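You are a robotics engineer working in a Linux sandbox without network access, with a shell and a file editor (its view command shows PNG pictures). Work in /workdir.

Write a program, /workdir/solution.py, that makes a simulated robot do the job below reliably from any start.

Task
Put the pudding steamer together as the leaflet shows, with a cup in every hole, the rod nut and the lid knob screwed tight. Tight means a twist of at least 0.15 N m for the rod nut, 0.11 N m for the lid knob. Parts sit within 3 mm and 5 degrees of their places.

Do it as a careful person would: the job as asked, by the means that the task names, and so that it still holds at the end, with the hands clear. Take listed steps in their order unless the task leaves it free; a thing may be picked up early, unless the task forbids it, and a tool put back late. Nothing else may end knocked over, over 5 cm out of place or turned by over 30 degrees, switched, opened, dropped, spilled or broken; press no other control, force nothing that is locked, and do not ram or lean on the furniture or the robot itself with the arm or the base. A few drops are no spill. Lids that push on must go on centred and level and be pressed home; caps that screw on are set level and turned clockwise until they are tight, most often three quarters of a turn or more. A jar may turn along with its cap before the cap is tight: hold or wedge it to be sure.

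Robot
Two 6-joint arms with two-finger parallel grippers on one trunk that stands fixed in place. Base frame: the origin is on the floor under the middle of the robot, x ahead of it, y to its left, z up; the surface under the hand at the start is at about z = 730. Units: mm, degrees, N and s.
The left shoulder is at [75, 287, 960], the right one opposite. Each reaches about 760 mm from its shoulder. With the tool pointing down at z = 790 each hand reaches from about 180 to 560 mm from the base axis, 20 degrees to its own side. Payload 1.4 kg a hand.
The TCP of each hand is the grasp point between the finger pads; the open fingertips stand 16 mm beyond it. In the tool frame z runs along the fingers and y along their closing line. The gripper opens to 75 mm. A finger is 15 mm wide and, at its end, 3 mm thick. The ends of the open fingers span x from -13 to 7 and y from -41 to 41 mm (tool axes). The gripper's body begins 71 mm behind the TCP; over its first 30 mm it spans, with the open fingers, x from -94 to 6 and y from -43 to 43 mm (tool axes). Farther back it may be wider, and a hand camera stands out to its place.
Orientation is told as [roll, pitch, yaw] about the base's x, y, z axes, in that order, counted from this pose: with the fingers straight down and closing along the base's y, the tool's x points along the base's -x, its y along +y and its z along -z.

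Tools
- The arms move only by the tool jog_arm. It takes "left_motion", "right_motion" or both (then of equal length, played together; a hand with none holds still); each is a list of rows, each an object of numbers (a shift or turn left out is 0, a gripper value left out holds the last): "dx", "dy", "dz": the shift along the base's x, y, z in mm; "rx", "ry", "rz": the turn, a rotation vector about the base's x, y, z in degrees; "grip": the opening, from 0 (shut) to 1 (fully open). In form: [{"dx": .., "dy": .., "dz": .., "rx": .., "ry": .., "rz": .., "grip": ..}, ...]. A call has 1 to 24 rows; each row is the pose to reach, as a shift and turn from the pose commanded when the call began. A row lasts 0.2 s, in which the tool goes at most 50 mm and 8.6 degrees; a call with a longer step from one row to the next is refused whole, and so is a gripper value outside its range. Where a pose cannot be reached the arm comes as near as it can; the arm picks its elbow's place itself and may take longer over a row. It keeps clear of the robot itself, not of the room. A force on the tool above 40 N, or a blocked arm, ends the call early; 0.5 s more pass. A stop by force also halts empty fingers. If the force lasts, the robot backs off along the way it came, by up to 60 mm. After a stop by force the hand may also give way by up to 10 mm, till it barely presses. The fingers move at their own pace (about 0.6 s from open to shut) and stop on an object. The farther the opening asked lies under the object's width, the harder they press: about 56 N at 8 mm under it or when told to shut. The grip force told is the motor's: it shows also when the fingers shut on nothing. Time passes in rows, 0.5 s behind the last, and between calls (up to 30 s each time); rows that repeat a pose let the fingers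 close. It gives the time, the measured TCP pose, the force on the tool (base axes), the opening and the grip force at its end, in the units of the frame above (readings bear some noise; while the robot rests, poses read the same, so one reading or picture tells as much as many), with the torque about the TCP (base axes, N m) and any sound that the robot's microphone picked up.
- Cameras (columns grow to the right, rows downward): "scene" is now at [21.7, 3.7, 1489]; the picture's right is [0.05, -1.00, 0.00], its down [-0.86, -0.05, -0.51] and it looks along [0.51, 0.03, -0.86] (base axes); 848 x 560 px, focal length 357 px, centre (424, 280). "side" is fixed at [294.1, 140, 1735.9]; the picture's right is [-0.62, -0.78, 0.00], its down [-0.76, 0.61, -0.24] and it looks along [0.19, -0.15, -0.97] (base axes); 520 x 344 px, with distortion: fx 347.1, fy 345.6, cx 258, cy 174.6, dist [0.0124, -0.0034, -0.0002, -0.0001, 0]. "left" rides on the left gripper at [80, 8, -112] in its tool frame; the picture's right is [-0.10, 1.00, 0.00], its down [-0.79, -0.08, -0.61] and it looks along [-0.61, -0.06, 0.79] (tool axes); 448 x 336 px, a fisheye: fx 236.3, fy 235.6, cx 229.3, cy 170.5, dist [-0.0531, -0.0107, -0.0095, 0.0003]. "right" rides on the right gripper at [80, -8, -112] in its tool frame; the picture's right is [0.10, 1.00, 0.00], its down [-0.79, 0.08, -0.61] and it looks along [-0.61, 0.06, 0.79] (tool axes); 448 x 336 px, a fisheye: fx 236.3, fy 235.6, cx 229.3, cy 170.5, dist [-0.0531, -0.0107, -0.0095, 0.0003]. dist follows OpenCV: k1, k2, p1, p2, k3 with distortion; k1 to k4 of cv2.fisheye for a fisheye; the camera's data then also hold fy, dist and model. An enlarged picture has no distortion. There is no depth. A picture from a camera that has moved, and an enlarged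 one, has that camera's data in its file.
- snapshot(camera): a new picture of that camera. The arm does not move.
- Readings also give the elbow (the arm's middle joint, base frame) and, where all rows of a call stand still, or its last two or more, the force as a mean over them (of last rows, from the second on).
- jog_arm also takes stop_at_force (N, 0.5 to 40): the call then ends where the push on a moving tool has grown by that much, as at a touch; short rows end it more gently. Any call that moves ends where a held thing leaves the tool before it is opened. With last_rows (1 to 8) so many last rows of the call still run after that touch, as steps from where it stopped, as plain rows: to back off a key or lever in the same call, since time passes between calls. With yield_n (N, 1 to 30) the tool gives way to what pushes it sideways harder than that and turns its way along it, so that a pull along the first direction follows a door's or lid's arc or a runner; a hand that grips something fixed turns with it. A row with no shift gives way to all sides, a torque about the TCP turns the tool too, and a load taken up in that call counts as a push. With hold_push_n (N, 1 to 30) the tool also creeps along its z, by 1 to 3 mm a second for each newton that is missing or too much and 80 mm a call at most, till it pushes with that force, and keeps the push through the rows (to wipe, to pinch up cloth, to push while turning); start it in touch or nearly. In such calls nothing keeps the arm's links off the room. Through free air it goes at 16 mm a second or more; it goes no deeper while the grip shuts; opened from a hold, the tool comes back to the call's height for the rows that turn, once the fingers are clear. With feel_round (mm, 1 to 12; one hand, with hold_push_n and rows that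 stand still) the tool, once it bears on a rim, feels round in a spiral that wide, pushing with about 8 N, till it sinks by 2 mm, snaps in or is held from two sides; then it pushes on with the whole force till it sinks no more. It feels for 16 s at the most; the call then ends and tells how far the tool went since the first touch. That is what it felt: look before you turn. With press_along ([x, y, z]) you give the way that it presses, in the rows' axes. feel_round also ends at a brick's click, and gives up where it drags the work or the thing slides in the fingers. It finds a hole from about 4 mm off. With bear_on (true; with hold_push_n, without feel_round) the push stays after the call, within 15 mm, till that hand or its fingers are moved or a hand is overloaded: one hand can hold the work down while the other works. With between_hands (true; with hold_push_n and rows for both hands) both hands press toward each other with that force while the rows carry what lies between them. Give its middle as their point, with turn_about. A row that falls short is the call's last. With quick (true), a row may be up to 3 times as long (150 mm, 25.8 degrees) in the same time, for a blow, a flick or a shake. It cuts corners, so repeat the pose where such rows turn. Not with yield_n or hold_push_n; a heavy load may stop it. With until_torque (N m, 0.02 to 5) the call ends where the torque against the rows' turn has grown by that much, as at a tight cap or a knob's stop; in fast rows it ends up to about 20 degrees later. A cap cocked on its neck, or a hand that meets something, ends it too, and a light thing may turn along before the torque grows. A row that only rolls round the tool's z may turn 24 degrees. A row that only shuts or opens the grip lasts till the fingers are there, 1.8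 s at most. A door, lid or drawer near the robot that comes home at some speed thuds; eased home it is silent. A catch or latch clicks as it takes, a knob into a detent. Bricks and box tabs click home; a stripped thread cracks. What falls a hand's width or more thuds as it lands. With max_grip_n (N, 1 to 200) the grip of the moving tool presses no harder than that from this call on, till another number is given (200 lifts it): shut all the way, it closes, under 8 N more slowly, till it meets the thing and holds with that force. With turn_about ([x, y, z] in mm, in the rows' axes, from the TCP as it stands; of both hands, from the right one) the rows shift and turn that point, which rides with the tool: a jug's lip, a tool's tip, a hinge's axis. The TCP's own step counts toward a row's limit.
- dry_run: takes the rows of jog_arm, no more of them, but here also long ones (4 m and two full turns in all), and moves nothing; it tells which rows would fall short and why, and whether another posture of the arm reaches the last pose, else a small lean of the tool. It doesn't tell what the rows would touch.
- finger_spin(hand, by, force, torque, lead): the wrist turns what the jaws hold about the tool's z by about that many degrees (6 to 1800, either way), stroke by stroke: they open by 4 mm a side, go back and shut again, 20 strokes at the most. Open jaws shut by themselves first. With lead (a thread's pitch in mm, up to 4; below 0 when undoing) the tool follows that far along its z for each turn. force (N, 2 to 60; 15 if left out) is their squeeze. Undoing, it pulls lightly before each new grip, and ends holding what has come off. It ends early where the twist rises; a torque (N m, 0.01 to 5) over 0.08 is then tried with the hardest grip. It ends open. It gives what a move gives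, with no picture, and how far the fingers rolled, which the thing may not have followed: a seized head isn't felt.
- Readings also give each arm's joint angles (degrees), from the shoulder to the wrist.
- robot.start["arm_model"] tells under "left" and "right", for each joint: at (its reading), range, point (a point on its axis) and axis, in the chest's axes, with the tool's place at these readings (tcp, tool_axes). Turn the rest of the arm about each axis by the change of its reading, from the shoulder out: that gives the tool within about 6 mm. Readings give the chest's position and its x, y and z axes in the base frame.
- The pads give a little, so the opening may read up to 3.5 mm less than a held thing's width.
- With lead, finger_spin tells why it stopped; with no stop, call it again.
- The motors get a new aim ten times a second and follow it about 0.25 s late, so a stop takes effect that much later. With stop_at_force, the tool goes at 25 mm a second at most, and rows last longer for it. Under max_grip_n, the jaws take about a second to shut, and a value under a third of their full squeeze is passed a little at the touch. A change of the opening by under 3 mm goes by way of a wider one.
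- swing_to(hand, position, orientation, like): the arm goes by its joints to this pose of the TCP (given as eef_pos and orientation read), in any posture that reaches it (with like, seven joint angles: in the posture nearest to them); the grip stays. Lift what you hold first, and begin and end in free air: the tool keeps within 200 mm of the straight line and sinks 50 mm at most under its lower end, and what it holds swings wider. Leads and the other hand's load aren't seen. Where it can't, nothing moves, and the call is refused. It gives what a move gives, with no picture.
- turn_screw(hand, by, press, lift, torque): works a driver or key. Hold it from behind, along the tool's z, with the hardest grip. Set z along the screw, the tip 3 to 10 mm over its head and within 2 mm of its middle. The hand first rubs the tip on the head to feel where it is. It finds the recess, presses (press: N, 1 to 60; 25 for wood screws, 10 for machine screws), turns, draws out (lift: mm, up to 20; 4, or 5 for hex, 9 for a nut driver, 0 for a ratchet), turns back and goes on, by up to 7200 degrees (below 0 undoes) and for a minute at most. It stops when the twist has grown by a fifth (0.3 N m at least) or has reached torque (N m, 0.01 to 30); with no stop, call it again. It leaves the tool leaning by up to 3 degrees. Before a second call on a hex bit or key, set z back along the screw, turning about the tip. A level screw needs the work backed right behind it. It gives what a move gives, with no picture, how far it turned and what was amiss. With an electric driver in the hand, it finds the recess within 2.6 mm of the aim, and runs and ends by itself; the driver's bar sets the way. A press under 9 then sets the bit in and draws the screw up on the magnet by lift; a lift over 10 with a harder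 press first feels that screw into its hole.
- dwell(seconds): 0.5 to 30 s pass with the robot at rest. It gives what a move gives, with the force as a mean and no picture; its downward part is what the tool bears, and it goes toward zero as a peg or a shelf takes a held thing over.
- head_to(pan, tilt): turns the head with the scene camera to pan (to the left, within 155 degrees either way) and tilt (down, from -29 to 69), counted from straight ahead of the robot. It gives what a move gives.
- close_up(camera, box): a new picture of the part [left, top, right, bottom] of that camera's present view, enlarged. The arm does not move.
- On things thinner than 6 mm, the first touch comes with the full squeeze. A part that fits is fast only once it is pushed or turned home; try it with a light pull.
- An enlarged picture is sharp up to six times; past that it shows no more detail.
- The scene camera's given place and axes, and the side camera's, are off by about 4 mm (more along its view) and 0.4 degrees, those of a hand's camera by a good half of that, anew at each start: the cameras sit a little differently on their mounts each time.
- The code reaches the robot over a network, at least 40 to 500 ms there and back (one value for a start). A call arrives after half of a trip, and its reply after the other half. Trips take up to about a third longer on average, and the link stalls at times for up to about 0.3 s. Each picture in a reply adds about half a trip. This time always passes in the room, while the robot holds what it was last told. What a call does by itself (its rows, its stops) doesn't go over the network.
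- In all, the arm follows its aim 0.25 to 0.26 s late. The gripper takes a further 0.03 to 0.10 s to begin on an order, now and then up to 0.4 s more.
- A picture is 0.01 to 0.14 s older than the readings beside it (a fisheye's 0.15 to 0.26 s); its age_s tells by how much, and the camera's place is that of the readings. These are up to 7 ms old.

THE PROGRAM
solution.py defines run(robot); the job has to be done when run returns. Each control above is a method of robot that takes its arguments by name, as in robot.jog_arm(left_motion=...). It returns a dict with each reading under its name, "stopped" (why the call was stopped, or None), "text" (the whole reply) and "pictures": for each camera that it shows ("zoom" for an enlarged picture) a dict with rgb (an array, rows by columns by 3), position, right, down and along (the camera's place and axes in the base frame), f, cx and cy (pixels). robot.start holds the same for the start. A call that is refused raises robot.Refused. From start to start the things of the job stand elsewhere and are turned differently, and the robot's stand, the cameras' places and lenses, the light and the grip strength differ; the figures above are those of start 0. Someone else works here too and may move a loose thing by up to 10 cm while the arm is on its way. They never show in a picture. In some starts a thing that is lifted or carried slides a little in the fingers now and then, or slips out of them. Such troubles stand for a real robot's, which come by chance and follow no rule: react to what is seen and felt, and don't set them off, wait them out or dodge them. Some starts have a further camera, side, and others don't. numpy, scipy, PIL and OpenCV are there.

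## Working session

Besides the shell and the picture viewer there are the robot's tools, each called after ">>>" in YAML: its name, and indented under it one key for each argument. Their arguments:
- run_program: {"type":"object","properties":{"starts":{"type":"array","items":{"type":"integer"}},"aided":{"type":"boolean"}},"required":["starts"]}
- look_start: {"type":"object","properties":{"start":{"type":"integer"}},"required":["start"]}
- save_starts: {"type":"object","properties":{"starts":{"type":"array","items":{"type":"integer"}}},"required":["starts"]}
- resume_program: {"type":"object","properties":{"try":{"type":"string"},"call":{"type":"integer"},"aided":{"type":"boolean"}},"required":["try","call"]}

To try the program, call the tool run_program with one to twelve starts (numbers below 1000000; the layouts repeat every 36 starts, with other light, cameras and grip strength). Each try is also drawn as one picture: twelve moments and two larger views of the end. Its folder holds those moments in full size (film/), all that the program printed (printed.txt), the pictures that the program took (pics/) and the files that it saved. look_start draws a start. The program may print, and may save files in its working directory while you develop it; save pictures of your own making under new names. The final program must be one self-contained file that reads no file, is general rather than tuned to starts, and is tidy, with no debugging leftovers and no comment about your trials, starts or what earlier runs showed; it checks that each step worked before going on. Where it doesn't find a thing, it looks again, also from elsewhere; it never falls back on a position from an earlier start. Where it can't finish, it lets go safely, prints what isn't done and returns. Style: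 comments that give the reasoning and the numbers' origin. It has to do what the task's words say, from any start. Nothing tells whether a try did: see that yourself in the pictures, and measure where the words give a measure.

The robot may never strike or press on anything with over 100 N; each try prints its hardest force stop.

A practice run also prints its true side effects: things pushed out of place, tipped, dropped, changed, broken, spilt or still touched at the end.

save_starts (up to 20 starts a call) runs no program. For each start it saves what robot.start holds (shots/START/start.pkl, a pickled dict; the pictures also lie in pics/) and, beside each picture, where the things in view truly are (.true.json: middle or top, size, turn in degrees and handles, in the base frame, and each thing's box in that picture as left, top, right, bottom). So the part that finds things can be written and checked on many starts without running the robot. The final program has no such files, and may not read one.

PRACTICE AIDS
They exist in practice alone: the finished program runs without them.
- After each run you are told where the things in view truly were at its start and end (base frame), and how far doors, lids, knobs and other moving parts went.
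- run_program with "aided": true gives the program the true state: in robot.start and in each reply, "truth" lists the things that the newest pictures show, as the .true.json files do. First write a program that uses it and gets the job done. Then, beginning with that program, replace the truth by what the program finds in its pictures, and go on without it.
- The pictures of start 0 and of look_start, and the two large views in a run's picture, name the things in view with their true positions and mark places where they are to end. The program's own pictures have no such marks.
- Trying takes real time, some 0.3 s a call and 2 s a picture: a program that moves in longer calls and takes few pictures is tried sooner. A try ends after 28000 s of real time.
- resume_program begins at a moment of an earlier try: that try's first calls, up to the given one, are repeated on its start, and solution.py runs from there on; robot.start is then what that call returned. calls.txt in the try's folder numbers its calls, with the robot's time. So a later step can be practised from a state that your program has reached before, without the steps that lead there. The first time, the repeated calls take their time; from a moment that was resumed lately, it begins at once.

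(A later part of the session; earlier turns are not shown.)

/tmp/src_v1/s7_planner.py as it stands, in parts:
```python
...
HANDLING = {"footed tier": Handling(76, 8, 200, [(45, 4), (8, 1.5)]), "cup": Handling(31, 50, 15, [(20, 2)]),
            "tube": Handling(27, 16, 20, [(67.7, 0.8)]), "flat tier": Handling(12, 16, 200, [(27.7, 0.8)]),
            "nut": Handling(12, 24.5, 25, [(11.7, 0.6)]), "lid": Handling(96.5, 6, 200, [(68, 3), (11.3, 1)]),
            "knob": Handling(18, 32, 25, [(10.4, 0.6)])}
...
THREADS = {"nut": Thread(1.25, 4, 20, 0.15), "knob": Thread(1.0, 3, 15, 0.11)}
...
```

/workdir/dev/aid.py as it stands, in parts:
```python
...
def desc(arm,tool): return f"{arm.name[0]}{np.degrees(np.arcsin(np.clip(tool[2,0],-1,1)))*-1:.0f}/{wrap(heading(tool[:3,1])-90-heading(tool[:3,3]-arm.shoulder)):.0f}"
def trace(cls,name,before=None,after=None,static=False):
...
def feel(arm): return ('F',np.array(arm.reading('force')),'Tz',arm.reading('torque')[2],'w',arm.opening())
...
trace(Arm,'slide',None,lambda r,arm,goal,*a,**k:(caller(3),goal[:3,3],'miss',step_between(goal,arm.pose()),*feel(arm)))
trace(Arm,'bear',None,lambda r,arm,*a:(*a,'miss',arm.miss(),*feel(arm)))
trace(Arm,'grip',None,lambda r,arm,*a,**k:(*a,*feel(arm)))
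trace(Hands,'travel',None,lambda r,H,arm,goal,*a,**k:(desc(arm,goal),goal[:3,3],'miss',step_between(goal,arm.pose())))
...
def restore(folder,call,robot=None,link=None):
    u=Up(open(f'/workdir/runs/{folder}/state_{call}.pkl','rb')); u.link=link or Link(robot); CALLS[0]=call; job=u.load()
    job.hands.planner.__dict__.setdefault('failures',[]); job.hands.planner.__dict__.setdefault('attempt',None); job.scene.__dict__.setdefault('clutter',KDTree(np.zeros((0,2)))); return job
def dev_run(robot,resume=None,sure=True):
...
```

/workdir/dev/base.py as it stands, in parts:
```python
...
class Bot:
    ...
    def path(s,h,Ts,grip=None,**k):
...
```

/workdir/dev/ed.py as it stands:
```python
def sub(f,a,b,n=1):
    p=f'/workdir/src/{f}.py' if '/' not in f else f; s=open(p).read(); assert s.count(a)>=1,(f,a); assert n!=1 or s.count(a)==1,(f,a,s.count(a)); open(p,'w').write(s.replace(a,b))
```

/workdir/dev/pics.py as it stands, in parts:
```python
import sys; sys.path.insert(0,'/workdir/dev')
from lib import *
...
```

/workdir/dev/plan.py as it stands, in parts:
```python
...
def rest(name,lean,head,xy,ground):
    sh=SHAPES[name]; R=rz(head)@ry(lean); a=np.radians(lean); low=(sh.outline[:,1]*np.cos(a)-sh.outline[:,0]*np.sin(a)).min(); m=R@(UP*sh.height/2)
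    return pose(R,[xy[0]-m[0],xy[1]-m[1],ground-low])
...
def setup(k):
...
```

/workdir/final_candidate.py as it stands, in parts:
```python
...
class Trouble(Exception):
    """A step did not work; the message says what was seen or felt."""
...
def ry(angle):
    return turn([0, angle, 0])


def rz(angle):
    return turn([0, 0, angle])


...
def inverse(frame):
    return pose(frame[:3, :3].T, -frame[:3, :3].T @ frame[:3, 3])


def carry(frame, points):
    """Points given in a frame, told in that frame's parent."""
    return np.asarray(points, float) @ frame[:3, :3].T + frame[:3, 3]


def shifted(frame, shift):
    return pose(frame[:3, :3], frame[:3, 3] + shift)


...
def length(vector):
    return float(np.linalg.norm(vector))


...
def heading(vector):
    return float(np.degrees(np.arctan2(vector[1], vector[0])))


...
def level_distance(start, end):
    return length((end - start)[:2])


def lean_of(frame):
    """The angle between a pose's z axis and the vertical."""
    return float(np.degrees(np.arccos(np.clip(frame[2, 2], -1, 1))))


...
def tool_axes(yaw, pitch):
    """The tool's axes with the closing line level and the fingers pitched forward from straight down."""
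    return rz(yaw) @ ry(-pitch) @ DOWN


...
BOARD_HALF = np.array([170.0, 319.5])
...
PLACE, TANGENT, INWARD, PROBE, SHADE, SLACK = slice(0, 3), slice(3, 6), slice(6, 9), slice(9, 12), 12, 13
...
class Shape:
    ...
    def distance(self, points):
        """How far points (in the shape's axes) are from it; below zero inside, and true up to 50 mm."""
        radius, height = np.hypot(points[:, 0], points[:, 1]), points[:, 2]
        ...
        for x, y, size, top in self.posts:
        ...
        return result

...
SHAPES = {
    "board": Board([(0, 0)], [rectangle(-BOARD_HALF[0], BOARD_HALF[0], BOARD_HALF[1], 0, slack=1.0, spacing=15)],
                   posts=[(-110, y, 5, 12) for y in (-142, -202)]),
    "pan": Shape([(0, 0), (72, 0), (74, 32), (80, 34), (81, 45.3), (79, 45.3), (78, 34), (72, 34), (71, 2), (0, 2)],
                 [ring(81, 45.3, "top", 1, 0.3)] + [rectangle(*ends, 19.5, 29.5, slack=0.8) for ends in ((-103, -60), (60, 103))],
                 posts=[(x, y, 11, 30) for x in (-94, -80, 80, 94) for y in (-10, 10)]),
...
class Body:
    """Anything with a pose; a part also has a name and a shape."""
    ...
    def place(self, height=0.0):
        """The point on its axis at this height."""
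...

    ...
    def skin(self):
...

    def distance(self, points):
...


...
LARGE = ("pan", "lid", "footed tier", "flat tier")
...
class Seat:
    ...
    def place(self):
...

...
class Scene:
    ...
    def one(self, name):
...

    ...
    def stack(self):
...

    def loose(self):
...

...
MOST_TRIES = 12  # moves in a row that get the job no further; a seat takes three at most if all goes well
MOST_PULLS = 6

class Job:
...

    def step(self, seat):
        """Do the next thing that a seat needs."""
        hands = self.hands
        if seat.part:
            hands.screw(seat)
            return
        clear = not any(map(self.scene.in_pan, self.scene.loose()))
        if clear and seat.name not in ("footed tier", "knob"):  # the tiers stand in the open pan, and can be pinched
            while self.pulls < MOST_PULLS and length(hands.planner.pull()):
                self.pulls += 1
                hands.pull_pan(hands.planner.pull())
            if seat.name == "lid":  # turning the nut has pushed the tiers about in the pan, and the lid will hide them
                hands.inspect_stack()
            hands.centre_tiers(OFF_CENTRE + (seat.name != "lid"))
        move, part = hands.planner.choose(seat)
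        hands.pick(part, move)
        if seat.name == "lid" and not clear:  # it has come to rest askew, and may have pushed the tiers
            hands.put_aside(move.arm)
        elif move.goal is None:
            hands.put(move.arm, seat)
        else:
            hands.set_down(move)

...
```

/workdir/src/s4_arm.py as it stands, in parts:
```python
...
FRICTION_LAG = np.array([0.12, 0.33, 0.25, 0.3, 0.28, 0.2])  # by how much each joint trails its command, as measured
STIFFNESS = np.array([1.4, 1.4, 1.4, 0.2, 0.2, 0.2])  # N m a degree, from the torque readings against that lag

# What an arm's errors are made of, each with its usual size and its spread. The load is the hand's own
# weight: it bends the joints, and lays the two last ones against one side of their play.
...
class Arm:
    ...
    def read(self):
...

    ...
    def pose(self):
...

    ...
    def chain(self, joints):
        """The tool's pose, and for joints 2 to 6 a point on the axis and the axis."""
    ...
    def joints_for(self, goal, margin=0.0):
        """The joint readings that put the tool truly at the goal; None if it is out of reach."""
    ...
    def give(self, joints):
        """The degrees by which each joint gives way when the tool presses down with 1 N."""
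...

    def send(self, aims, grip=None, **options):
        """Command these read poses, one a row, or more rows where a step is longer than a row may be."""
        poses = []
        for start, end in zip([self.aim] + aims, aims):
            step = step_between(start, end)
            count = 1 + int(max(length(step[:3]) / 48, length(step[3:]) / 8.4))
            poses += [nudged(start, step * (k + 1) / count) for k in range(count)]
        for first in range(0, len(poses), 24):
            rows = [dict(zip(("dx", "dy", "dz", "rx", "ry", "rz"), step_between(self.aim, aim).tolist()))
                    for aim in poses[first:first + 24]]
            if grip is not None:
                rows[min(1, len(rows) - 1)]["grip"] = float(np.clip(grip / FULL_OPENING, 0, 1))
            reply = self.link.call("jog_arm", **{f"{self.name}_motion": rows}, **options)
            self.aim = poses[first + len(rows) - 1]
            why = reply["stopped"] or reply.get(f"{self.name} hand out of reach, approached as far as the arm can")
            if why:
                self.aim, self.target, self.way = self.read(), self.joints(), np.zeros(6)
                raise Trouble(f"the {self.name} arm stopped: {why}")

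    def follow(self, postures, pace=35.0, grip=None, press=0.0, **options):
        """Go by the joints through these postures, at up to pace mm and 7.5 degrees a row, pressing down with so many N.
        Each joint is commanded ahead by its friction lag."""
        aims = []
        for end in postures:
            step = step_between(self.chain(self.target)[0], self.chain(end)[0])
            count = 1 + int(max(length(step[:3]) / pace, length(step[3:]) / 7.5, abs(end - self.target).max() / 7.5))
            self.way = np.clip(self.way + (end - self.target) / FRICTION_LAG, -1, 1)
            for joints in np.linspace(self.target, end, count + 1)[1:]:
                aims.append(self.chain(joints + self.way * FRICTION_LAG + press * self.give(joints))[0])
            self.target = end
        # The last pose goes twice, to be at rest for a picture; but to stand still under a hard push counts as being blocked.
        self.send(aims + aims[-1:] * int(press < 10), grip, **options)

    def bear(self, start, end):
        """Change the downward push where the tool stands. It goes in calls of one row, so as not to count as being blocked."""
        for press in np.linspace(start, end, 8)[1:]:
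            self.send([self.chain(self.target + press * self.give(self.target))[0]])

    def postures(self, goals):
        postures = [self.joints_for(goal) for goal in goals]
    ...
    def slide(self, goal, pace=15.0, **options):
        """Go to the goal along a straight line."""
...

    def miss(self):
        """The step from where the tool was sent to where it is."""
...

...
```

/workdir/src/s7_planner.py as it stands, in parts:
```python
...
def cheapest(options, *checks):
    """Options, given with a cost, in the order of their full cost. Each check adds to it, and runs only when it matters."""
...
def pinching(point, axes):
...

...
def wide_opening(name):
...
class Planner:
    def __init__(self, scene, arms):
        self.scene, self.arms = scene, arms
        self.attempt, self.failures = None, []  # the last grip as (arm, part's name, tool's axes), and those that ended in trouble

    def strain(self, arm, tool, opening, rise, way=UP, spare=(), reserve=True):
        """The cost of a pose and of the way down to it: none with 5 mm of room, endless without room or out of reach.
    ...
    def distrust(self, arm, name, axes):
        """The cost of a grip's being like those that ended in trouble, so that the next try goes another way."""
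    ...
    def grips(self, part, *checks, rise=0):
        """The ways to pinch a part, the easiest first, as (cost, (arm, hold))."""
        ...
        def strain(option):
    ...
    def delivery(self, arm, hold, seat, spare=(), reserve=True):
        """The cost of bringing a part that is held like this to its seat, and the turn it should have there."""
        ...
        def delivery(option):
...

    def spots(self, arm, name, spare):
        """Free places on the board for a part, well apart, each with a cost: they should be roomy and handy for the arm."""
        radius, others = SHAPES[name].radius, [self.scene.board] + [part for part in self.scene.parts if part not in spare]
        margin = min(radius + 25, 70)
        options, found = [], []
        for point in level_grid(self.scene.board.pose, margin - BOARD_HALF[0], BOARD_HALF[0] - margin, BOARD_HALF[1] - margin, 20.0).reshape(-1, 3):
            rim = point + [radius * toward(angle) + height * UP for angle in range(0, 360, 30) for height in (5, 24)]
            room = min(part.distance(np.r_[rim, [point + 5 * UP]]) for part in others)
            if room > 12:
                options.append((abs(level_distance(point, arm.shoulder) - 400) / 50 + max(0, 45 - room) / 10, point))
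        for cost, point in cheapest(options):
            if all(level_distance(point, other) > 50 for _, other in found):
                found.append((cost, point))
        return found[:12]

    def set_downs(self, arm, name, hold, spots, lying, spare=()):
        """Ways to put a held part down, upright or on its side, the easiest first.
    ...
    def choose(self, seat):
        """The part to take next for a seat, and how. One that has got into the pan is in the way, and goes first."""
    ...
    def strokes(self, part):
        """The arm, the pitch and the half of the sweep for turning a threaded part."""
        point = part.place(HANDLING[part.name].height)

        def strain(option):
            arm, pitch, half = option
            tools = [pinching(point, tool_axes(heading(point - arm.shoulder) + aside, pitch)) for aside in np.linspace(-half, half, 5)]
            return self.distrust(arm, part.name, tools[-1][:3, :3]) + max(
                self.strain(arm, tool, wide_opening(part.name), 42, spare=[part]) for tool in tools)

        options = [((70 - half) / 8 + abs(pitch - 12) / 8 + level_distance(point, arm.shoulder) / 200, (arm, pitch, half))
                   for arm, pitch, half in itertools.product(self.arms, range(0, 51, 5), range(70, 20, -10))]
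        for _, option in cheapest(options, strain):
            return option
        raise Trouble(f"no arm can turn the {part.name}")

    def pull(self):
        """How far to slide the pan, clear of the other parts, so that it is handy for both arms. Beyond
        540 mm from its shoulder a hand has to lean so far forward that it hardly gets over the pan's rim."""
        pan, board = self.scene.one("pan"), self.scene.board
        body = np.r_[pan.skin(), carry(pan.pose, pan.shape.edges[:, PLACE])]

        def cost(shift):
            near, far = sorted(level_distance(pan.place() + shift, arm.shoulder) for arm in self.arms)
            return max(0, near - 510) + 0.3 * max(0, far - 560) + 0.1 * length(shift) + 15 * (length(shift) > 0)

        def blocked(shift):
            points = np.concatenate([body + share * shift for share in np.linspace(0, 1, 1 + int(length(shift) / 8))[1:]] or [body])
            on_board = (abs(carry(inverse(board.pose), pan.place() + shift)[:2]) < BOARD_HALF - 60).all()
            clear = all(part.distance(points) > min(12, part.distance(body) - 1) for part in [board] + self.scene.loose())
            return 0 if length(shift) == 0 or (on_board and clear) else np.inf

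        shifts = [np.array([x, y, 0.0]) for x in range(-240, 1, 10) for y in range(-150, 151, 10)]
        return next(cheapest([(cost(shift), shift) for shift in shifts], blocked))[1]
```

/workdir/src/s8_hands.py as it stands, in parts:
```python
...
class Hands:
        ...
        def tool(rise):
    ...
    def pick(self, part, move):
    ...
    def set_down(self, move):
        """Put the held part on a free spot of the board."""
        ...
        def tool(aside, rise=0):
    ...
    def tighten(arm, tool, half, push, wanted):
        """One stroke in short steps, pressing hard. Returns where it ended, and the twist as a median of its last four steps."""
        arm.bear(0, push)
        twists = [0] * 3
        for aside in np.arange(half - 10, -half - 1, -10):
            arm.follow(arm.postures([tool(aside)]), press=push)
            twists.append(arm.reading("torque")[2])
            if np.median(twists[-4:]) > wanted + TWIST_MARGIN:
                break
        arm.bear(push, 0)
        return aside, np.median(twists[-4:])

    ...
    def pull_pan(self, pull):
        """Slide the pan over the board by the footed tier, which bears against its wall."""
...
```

```bash
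cd /workdir/dev && python3 - <<'E'
import sys; sys.path.insert(0,'/workdir/dev')
from ed import sub
sub('s4_arm','''    def bear(self, start, end):
        """Change the downward push where the tool stands. It goes in calls of one row, so as not to count as being blocked."""
        for press in np.linspace(start, end, 8)[1:]:
            self.send([self.chain(self.target + press * self.give(self.target))[0]])

''','')
sub('s8_hands','        arm.bear(0, push)\n','        arm.slide(tool(half), press=push)\n')
sub('s8_hands','        arm.bear(push, 0)\n','')
sub('/workdir/dev/aid.py',"trace(Arm,'bear',None,lambda r,arm,*a:(*a,'miss',arm.miss(),*feel(arm)))\n","")
sub('s4_arm','''from the torque readings against that lag
''','''from the torque readings against that lag
MOST_LAG = 8.0  # the robot takes a joint that is held 8.6 degrees off its command for blocked
''')
sub('s4_arm','''    def send(self, aims''','''    def most_push(self, joints):
        return MOST_LAG / abs(self.give(joints)).max()

    def send(self, aims''')
sub('s4_arm','''                aims.append(self.chain(joints + self.way * FRICTION_LAG + press * self.give(joints))[0])
''','''                lead = self.way * FRICTION_LAG + min(press, self.most_push(joints)) * self.give(joints)
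                aims.append(self.chain(joints + lead)[0])
''')
sub('s4_arm','''        # The last pose goes twice, to be at rest for a picture; but to stand still under a hard push counts as being blocked.
''','''        # The last pose goes twice, to be at rest for a picture; none is taken under a hard push.
''')
sub('s7_planner','''        """The arm, the pitch and the half of the sweep for turning a threaded part."""
''','''        """The arm, the pitch and the half of the sweep for turning a threaded part. The farther the hand leans, the less it can push."""
''')
sub('s7_planner','''            return self.distrust(arm, part.name, tools[-1][:3, :3]) + max(
                self.strain(arm, tool, wide_opening(part.name), 42, spare=[part]) for tool in tools)
''','''            cost = max(self.strain(arm, tool, wide_opening(part.name), 42, spare=[part]) for tool in tools)
            if cost < np.inf:
                cost += max(0, 0.9 * THREADS[part.name].firm_push - arm.most_push(arm.joints_for(tools[3])))
            return cost + self.distrust(arm, part.name, tools[-1][:3, :3])
''')
# clearing the pan's way
sub('s7_planner','''    def spots(self, arm, name, spare):
        """Free places on the board for a part, well apart, each with a cost: they should be roomy and handy for the arm."""
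        radius, others = SHAPES[name].radius, [self.scene.board] + [part for part in self.scene.parts if part not in spare]
''','''    def spots(self, arm, name, spare, reserved=()):
        """Free places on the board for a part, well apart, each with a cost: they should be roomy and handy for the arm."""
        radius, others = SHAPES[name].radius, [self.scene.board, *reserved] + [part for part in self.scene.parts if part not in spare]
''')
sub('s7_planner','''    def pull(self):
''','''    def pull(self, spare=()):
''')
sub('s7_planner','''            clear = all(part.distance(points) > min(12, part.distance(body) - 1) for part in [board] + self.scene.loose())
''','''            clear = all(part.distance(points) > min(12, part.distance(body) - 1) for part in [board] + self.scene.loose() if part not in spare)
''')
open('/workdir/src/s7_planner.py','a').write('''
    def clearing(self):
        """A small part that keeps the pan too far out for a firm push, and a move that takes it out of its way; or None."""
        pan, small = self.scene.one("pan"), [part for part in self.scene.loose() if part.name not in LARGE]
        if min(level_distance(pan.place(), arm.shoulder) for arm in self.arms) < 540:
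            return None
        shift = self.pull(small)
        way = [Body(shifted(pan.pose, share * shift), "pan") for share in (0.25, 0.5, 0.75, 1)]
        for part in small:
            if min(body.distance(part.skin()) for body in way) < min(14, pan.distance(part.skin()) - 1):
                spots = {arm: self.spots(arm, part.name, [part], way) for arm in self.arms}
                for lying, (_, (arm, hold)) in itertools.product((False, True), itertools.islice(self.grips(part), 20)):
                    for move in self.set_downs(arm, part.name, hold, spots[arm], lying, [part]):
                        return part, move
        return None
''')
sub('s9_job','''    def step(self, seat):
''','''    def draw_near(self, insist):
        """Pull the pan as near as the parts round it allow, or insist and move those."""
        hands = self.hands
        while self.pulls < MOST_PULLS:
            pull = hands.planner.pull()
            clearing = insist and not length(pull) and hands.planner.clearing()
            if not length(pull) and not clearing:
                return
            self.pulls += 1
            if clearing:
                hands.pick(*clearing)
                hands.set_down(clearing[1])
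            else:
                hands.pull_pan(pull)

    def step(self, seat):
''')
sub('s9_job','''            while self.pulls < MOST_PULLS and length(hands.planner.pull()):
                self.pulls += 1
                hands.pull_pan(hands.planner.pull())
''','''            self.draw_near(insist=seat.name == "nut")
''')
sub('s9_job','MOST_PULLS = 6','MOST_PULLS = 8')
E
cat > plan4.py <<'E'
from plan import *
def sim(k,block):
    L,S,H=setup(k); P=H.planner; out=[]; t0=time.time(); pan=S.one('pan')
    def dist(): return '%.0f/%.0f'%tuple(sorted(level_distance(pan.place(),a.shoulder) for a in H.arms))
    out.append(dist())
    for i,seat in enumerate(S.seats):
        if i<9:
            p=[q for q in S.loose() if q.name==seat.name][0]; p.pose=pose(np.eye(3),seat.place()); seat.part=p
            if i==8 and block:
                for n,dy in zip(block,(0,50)):
                    q=S.one(n); q.pose=pose(np.eye(3) if n=='nut' or k%2 else ry(70),[pan.place()[0]-125,pan.place()[1]-20+dy,742 if n=='nut' or k%2 else 752])
            continue
        while not seat.part:
            for _ in range(6):
                d=P.pull() if i<11 else np.zeros(3); c=i==9 and not length(d) and P.clearing()
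                if length(d):
                    for p in S.stack(): p.pose=shifted(p.pose,d)
                    out.append(f'@{i}:{d[0]:.0f},{d[1]:.0f}->{dist()}')
                elif c: p,m=c; out.append(f'CLEAR {p.name}{m.cost:.0f}:{desc(m.arm,p.pose@inverse(m.hold))}>{m.rest[:2,3].round()}l{lean_of(m.rest):.0f}'); p.pose=m.rest
                else: break
            try: m,p=P.choose(seat)
            except Trouble as e: out.append(f'**{e}'); p=Body(np.eye(4),seat.name); S.parts.append(p); m=None
            if m: out.append(f'{seat.name[:3]}{m.cost:.0f}:{desc(m.arm,p.pose@inverse(m.hold))}')
            if m and m.goal is not None: p.pose=m.rest; out[-1]+=f'>>' ; continue
            yaw=P.delivery(m.arm,m.hold,seat,[p],False)[1] if m else 0
            p.pose=pose(rz(yaw),seat.place()); seat.part=p
            if seat.name in THREADS:
                a,pi,h=P.strokes(p); pt=p.place(HANDLING[p.name].height)
                out.append(f'S{a.name[0]}{pi}±{h}:'+','.join('%.0f'%a.most_push(a.joints_for(pinching(pt,tool_axes(heading(pt-a.shoulder)+x,pi)))) for x in (h-10,h-40,0)))
    print(k,' '.join(out),flush=True)
for k in sys.argv[2:]: sim(int(k),[x for x in sys.argv[1].split(',') if x])
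E
(python3 plan4.py "" 0 2 3 4 5 7 8 11 13 15 16 > /tmp/a.txt &  python3 plan4.py nut,knob 0 1 5 7 8 11 13 16 17 > /tmp/b.txt; wait); cat /tmp/a.txt; echo; cat /tmp/b.txt
```

```text
0 610/667 @9:-130,10->498/556 nut4:r15/0 Sr20±70:24,24,24 lid8:l35/0 kno9:r40/0 Sr25±60:24,24,24
2 532/606 @9:-40,20->506/562 nut5:r20/0 Sr25±70:23,23,23 lid9:l40/0 kno8:r25/-76 Sr30±60:23,21,20
3 488/567 nut15:r-15/-15>> nut5:r15/0 Sr15±70:24,24,24 lid9:l40/0 kno5:r20/0 Sr20±60:24,24,24
4 556/577 @9:-50,-10->508/542 nut6:r20/0 Sr30±70:23,23,20 lid8:l35/0 kno6:r25/0 Sr30±60:23,21,20
5 640/667 @9:-140,20->506/562 nut11:r35/75 Sl25±70:23,23,23 lid8:l35/0 kno8:l25/45 Sl30±60:23,21,20
7 640/667 @9:-140,20->506/562 nut8:r35/0 Sl25±70:23,23,23 lid8:l35/0 kno8:r40/0 Sl30±60:23,21,20
8 685/718 @9:-180,30->509/584 nut12:r40/0 Sl30±70:23,23,20 lid10:l45/0 kno8:l25/30 Sl30±60:23,21,20
11 682/697 @9:-180,60->510/558 nut7:l25/0 Sl30±70:23,23,20 lid10:l45/0 kno8:r40/0 Sl30±60:23,21,20
13 644/662 @9:-140,-30->506/562 nut5:r20/0 Sr25±70:23,23,23 lid9:l40/0 kno6:r25/0 Sr30±60:23,21,20
15 568/633 @9:-80,20->506/557 nut5:r20/0 Sr25±70:23,23,23 lid9:l40/0 kno21:r15/-19>> kno6:r25/0 Sr30±60:23,21,20
16 651/691 @9:-160,0->508/558 nut6:r20/-15 Sr30±70:23,23,20 lid9:l40/0 kno6:r25/0 Sr30±60:23,21,20

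0 610/667 @9:-30,-130->542/723 @9:-90,10->457/652 nut7:r10/60 Sr10±70:26,26,26 lid11:l55/0 kno25:r20/-31>> kno17:r0/0>> kno5:r10/0 Sr15±70:26,26,26
1 578/646 @9:-50,-90->500/665 nut9:r15/105 Sr25±70:23,23,23 lid15:r55/0 kno6:r20/0 Sr35±70:24,19,16
5 640/667 @9:-90,-150->522/645 nut7:r25/0 Sr30±60:22,21,20 lid12:l55/0 kno8:r30/0 Sr30±50:22,20,20
7 640/667 @9:-90,-150->522/645 nut7:r25/0 Sr30±60:23,21,20 lid12:l55/0 kno8:r30/0 Sr30±50:22,20,20
8 685/718 @9:-90,-150->575/682 nut9:r40/0 Sr30±30:20,20,20 lid27:l45/0>> lid12:r55/0 kno59:l30/24>> kno48:l-0/0>> kno35:r50/0 Sr40±30:14,14,13
11 682/697 @9:-90,-150->547/707 nut8:r35/0 Sr30±40:21,20,20 lid26:l45/0>> lid12:r55/0 kno9:r40/0 Sr40±50:18,14,13
13 644/662 @9:-90,-150->507/679 nut7:r25/0 Sr20±60:23,23,23 lid22:l35/0>> lid11:r50/0 kno7:r25/0 Sr30±60:23,21,20
16 651/691 @9:-90,-150->520/710 nut7:r25/0 Sr30±60:23,21,20 @10:-50,50->484/639 lid12:l55/0 **no arm can bring the knob to its seat Sr25±70:24,24,24
17 607/720 @9:-70,-120->514/748 nut9:r30/-60 Sr25±60:23,23,23 @10:-80,20->437/680 lid11:r55/0 kno5:r10/0 Sr10±70:27,27,27
```

```bash
cd /workdir/dev && python3 - <<'E'
import sys; sys.path.insert(0,'/workdir/dev')
from ed import sub
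s=open('/workdir/src/s7_planner.py').read()
s=s[:s.index('    def pull(self, spare=()):')]+'''    def in_way(self, shift):
        """What the pan would come within 12 mm of, if it slid so far."""
        pan = self.scene.one("pan")
        body = np.r_[pan.skin(), carry(pan.pose, pan.shape.edges[:, PLACE])]
        points = np.concatenate([body + share * shift for share in np.linspace(0, 1, 2 + int(length(shift) / 8))])
        return [part for part in [self.scene.board] + self.scene.loose() if part.distance(points) < min(12, part.distance(body) - 1)]

    def pull(self):
        """How far to slide the pan so that it is handy for both arms. Beyond 540 mm from its shoulder a hand has to
        lean so far forward that it hardly gets over the pan's rim, and cannot push hard. Cups in the way will soon
        be gone; the nut and the knob are wanted last, so it may pay to move them."""
        pan, board = self.scene.one("pan"), self.scene.board

        def cost(shift):
            near, far = sorted(level_distance(pan.place() + shift, arm.shoulder) for arm in self.arms)
            return max(0, near - 510) + 0.3 * max(0, far - 560) + 0.1 * length(shift) + 15 * (length(shift) > 0)

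        def hindrance(shift):
            if length(shift) and (abs(carry(inverse(board.pose), pan.place() + shift)[:2]) > BOARD_HALF - 60).any():
                return np.inf
            return sum(20 if part.name in self.movable else np.inf for part in self.in_way(shift))

        shifts = [np.array([x, y, 0.0]) for x in range(-240, 1, 10) for y in range(-150, 151, 10)]
        return next(cheapest([(cost(shift), shift) for shift in shifts], hindrance))[1]

    def clearing(self, part, shift):
        """A move that takes a part out of the pan's way. Each part gets only one."""
        self.movable.remove(part.name)
        way = [Body(shifted(self.scene.one("pan").pose, share * shift), "pan") for share in (0.25, 0.5, 0.75, 1)]
        spots = {arm: self.spots(arm, part.name, [part], way) for arm in self.arms}
        for lying, (_, (arm, hold)) in itertools.product((False, True), itertools.islice(self.grips(part), 20)):
            for move in self.set_downs(arm, part.name, hold, spots[arm], lying, [part]):
                return move
        raise Trouble(f"the {part.name} cannot be moved out of the pan's way")
'''
open('/workdir/src/s7_planner.py','w').write(s)
sub('s7_planner','''and those that ended in trouble
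''','''and those that ended in trouble
        self.movable = ["nut", "knob"]  # what may still be moved out of the pan's way
''')
s=open('/workdir/src/s9_job.py').read()
a,b=s.index('    def draw_near('),s.index('    def step(')
s=s[:a]+'''    def draw_near(self):
        hands, planner = self.hands, self.hands.planner
        while self.pulls < MOST_PULLS and length(pull := planner.pull()):
            self.pulls += 1
            for part in planner.in_way(pull):
                move = planner.clearing(part, pull)
                hands.pick(part, move)
                hands.set_down(move)
            if not planner.in_way(pull):
                hands.pull_pan(pull)

'''+s[b:]
open('/workdir/src/s9_job.py','w').write(s.replace('draw_near(insist=seat.name == "nut")','draw_near()'))
sub('/workdir/dev/aid.py',"job.hands.planner.__dict__.setdefault('failures',[]);","job.hands.planner.__dict__.setdefault('failures',[]); job.hands.planner.__dict__.setdefault('movable',['nut','knob']);")
E
cat > plan4.py <<'E'
from plan import *
def sim(k,block):
    L,S,H=setup(k); P=H.planner; out=[]; t0=time.time(); pan=S.one('pan'); worst=0
    def dist(): return '%.0f/%.0f'%tuple(sorted(level_distance(pan.place(),a.shoulder) for a in H.arms))
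    out.append(dist())
    for i,seat in enumerate(S.seats):
        if i==1:
            for n,dy in zip(block,(0,50)):
                q=S.one(n); q.pose=pose(np.eye(3) if n=='nut' or k%2 else ry(70),[pan.place()[0]-125,pan.place()[1]-20+dy,742 if n=='nut' or k%2 else 752])
        while not seat.part:
            for _ in range(6):
                t=time.time(); d=P.pull() if 0<i<11 else np.zeros(3); worst=max(worst,time.time()-t)
                if not length(d): break
                try:
                    for p in P.in_way(d):
                        m=P.clearing(p,d); out.append(f'CLEAR {p.name}{m.cost:.0f}:{desc(m.arm,p.pose@inverse(m.hold))}>{m.rest[:2,3].round()}l{lean_of(m.rest):.0f}'); p.pose=m.rest
                except Trouble as e: out.append(f'**{e}'); continue
                if P.in_way(d): out.append('STILL'); continue
                for p in S.stack(): p.pose=shifted(p.pose,d)
                out.append(f'@{i}:{d[0]:.0f},{d[1]:.0f}->{dist()}')
            try: m,p=P.choose(seat)
            except Trouble as e: out.append(f'**{e}'); p=Body(np.eye(4),seat.name); S.parts.append(p); m=None
            if m and i>8: out.append(f'{seat.name[:3]}{m.cost:.0f}:{desc(m.arm,p.pose@inverse(m.hold))}')
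            if m and m.goal is not None: p.pose=m.rest; out[-1]+=f'>>' ; continue
            yaw=P.delivery(m.arm,m.hold,seat,[p],False)[1] if m else 0
            p.pose=pose(rz(yaw),seat.place()); seat.part=p
            if seat.name in THREADS:
                a,pi,h=P.strokes(p); pt=p.place(HANDLING[p.name].height)
                out.append(f'S{a.name[0]}{pi}±{h}:'+','.join('%.0f'%a.most_push(a.joints_for(pinching(pt,tool_axes(heading(pt-a.shoulder)+x,pi)))) for x in (h-40,)))
    print(k,'%.1fs'%worst,' '.join(out),flush=True)
for k in sys.argv[2:]: sim(int(k),[x for x in sys.argv[1].split(',') if x])
E
(python3 plan4.py "" 0 1 2 3 4 5 6 7 8 9 11 13 14 15 16 17 18 19 > /tmp/a.txt &  python3 plan4.py nut,knob 0 1 5 7 8 11 13 16 17 > /tmp/b.txt; wait); cat /tmp/a.txt; echo; cat /tmp/b.txt
```

```text
0 0.0s 610/667 @1:-130,10->498/556 nut4:r15/0 Sr20±70:24 lid8:l35/0 kno9:r40/0 Sr25±60:24
1 0.2s 578/646 @1:-140,-30->438/559 nut4:r10/0 Sr10±70:27 lid9:l40/0 kno5:r10/0 Sr10±70:27
2 0.0s 532/606 @1:-40,20->506/562 nut5:r20/0 Sr25±70:23 lid9:l40/0 kno8:r25/-76 Sr30±60:21
3 0.0s 488/567>>>> nut15:r-15/-15>> nut5:r15/0 Sr15±70:24 lid9:l40/0 kno5:r20/0 Sr20±60:24
4 0.0s 556/577 @1:-50,-10->508/542 nut6:r20/0 Sr30±70:23 lid8:l35/0 kno6:r25/0 Sr30±60:21
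5 1.2s 640/667 CLEAR nut2:r10/0>[ 452. -252.]l0 @1:-160,-50->505/528 nut6:r20/0 Sr25±70:23 lid8:l35/0 kno7:r30/0 Sr30±60:21
6 0.0s 599/619 @1:-90,-30->506/562 nut18:r40/30 Sr25±70:23 lid9:l40/0 kno6:r25/0 Sr30±60:21
7 0.1s 640/667 @1:-150,-60->508/542 nut6:r20/0 Sr30±70:23 lid9:l35/0 kno6:r25/0 Sr30±60:21
8 0.4s 685/718 @1:-180,-50->537/550>> nut7:r30/0 Sr30±50:20 lid10:l45/0 kno8:r35/0 Sr35±50:16
9 0.0s 552/592 @1:-50,0->509/552 nut6:l20/-15 Sl30±70:23 lid7:l30/0 kno9:r40/0 Sl30±60:21
11 1.6s 682/697 @1:-110,-20->574/612 @5:-70,0->513/554 nut9:r40/30 Sr30±70:23 lid10:l45/0 kno7:r30/0 Sr35±60:17
13 0.1s 644/662 @1:-160,30->510/522 nut6:r25/0 Sl30±70:23 lid8:l35/0 kno7:r30/0 Sl35±60:17
14 0.1s 595/624 @1:-100,-60->508/542 nut5:r20/0 Sr30±70:23 lid8:l35/0 kno6:r25/-15 Sr30±60:21
15 0.1s 568/633 @1:-70,10->510/571 nut5:r20/0 Sr30±70:23 lid9:l40/0 kno21:r15/-19>> kno6:r25/0 Sr30±60:21
16 0.7s 651/691 @1:-170,-60->471/590>> nut7:r25/-30 Sr10±70:25 lid10:l45/0 kno5:r15/0 Sr20±70:25
17 0.0s 607/720 @1:-160,60->482/558>> nut5:r10/0 Sr10±70:24 lid9:l40/0 kno5:r15/0 Sr25±70:24
18 0.0s 551/583 @1:-50,0->508/542>> nut8:r30/0 Sl30±70:23 lid7:l30/0 kno9:r35/-61 Sl30±60:21
19 0.5s 578/646 @1:-100,-20->478/581>> nut5:r10/15 Sr10±70:25 lid9:l40/0 kno6:r15/-30 Sr25±70:25

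0 2.9s 610/667 CLEAR nut3:r10/0>[ 442. -302.]l0 **the knob cannot be moved out of the pan's way @1:-50,-40->548/649 @6:-60,-30->482/624 nut5:r10/0 Sr10±70:24 lid11:l50/0 **no arm can bring the knob to its seat Sr25±70:24
1 2.3s 578/646 CLEAR nut2:r10/-15>[ 462. -312.]l0 @1:-70,-60->491/630 nut5:r15/0 Sr15±70:24 lid11:l50/0 kno11:r40/-76 Sr30±70:23
5 1.8s 640/667 CLEAR nut7:l20/0>[432.  88.]l0 CLEAR knob12:l15/0>[576. 172.]l0 @1:-160,-50->505/528 nut8:l30/-15 Sr25±70:23 lid8:l35/0 kno8:l30/0 Sr30±60:21
7 1.7s 640/667 CLEAR nut5:l20/0>[452. 308.]l0 CLEAR knob7:l15/0>[436.  92.]l0 @1:-150,-60->508/542 nut7:l30/0 Sr30±70:23 lid9:l35/0 kno7:r25/-15 Sr30±60:21
8 1.3s 685/718 CLEAR nut6:l30/0>[485. 215.]l0 CLEAR knob10:l30/24>[484. 270.]l70 @1:-180,-50->537/550>> nut9:l35/-45 Sr30±50:20 lid10:l45/0 kno24:l-0/-59>> kno8:l40/0 Sr35±50:16
11 2.2s 682/697 CLEAR nut3:r25/0>[ 467. -296.]l0 CLEAR knob8:l25/0>[477.  48.]l0 @1:-110,-20->574/612 @5:-50,-30->516/589 nut6:r20/0 Sr25±60:23 lid10:l45/0 kno11:r40/-60 Sr35±60:17
13 1.8s 644/662 CLEAR nut2:r15/-15>[ 452. -302.]l0 CLEAR knob17:l20/0>[556. 142.]l0 @1:-160,30->510/522 nut6:r25/0 Sl30±70:23 lid8:l35/0 kno7:l25/0 Sl35±60:17
16 2.1s 651/691 CLEAR nut2:r15/0>[ 452. -352.]l0 CLEAR knob6:r30/-30>[ 503. -308.]l70 @1:-170,-60->471/590>> nut5:r10/0 Sr10±70:25 lid10:l45/0 kno17:r-0/0>> kno5:r15/0 Sr20±70:25
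17 2.6s 607/720 CLEAR nut2:r10/0>[ 442. -402.]l0 CLEAR knob3:r15/0>[ 466. -298.]l0 @1:-160,60->482/558>> nut5:r10/0 Sr10±70:24 lid9:l40/0 kno5:r15/0 Sr25±70:24
```

```bash
cd /workdir; ls; cat dev/mk.sh; cat dev/build.py; wc -l src/*; ls tries 2>/dev/null | tail -8
```

```text
dev
final_candidate.py
pics
runs
shots
solution.py
src
start0
#!/bin/bash
# mk.sh [folder call [sure]] : development solution.py
cd /workdir
if [ -z "$1" ]; then A=""; else A=",('$1',$2),${3:-True}"; fi
printf "import sys; sys.path.insert(0,'/workdir/dev')\nfrom aid import *\ndef run(robot): dev_run(robot$A)\n" > solution.py
import glob,ast,re,collections
src=open('/workdir/src/head.txt').read()+'\n\n'.join(open(f).read().rstrip('\n')+'\n' for f in sorted(glob.glob('/workdir/src/s[0-9]*.py')))
open('/workdir/solution.py','w').write(src); open('/workdir/final_candidate.py','w').write(src)
tree=ast.parse(src)
loads=collections.Counter()
for n in ast.walk(tree):
    if isinstance(n,ast.Name) and isinstance(n.ctx,ast.Load): loads[n.id]+=1
    if isinstance(n,ast.Attribute) and isinstance(n.ctx,ast.Load): loads[n.attr]+=1
for n in ast.walk(tree):
    if isinstance(n,(ast.FunctionDef,ast.ClassDef)) and not loads[n.name] and not n.name.startswith('__'): print('unused def',n.name)
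    if isinstance(n,ast.Attribute) and isinstance(n.ctx,ast.Store) and not loads[n.attr]: print('unused attr',n.attr)
    if isinstance(n,ast.FunctionDef):
        used={m.id for m in ast.walk(n) if isinstance(m,ast.Name) and isinstance(m.ctx,ast.Load)}
        for m in ast.walk(n):
            if isinstance(m,ast.Name) and isinstance(m.ctx,ast.Store) and m.id not in used and m.id!='_': print('unused local',n.name,m.id)
        for a in n.args.args:
            if a.arg not in used and a.arg!='self': print('unused arg',n.name,a.arg)
for n in tree.body:
    if isinstance(n,ast.Assign):
        for m in ast.walk(n.targets[0]):
            if isinstance(m,ast.Name) and not loads[m.id]: print('unused const',m.id)
import builtins
ns={}; exec(compile(src,'solution','exec'),ns)
stores={n.id for n in ast.walk(tree) if isinstance(n,ast.Name) and isinstance(n.ctx,ast.Store)}|{n.arg for n in ast.walk(tree) if isinstance(n,ast.arg)}|{n.name for n in ast.walk(tree) if isinstance(n,(ast.FunctionDef,ast.ExceptHandler))}
print('undefined',{n.id for n in ast.walk(tree) if isinstance(n,ast.Name)}-stores-set(ns)-set(dir(builtins)))
print(len(src.split('\n')),'lines; longest',max(map(len,src.split('\n'))))
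    11 src/head.txt
   116 src/s1_geometry.py
   244 src/s2_parts.py
   226 src/s3_vision.py
   255 src/s4_arm.py
   254 src/s5_survey.py
   242 src/s6_scene.py
   274 src/s7_planner.py
   517 src/s8_hands.py
   101 src/s9_job.py
  2240 total
```

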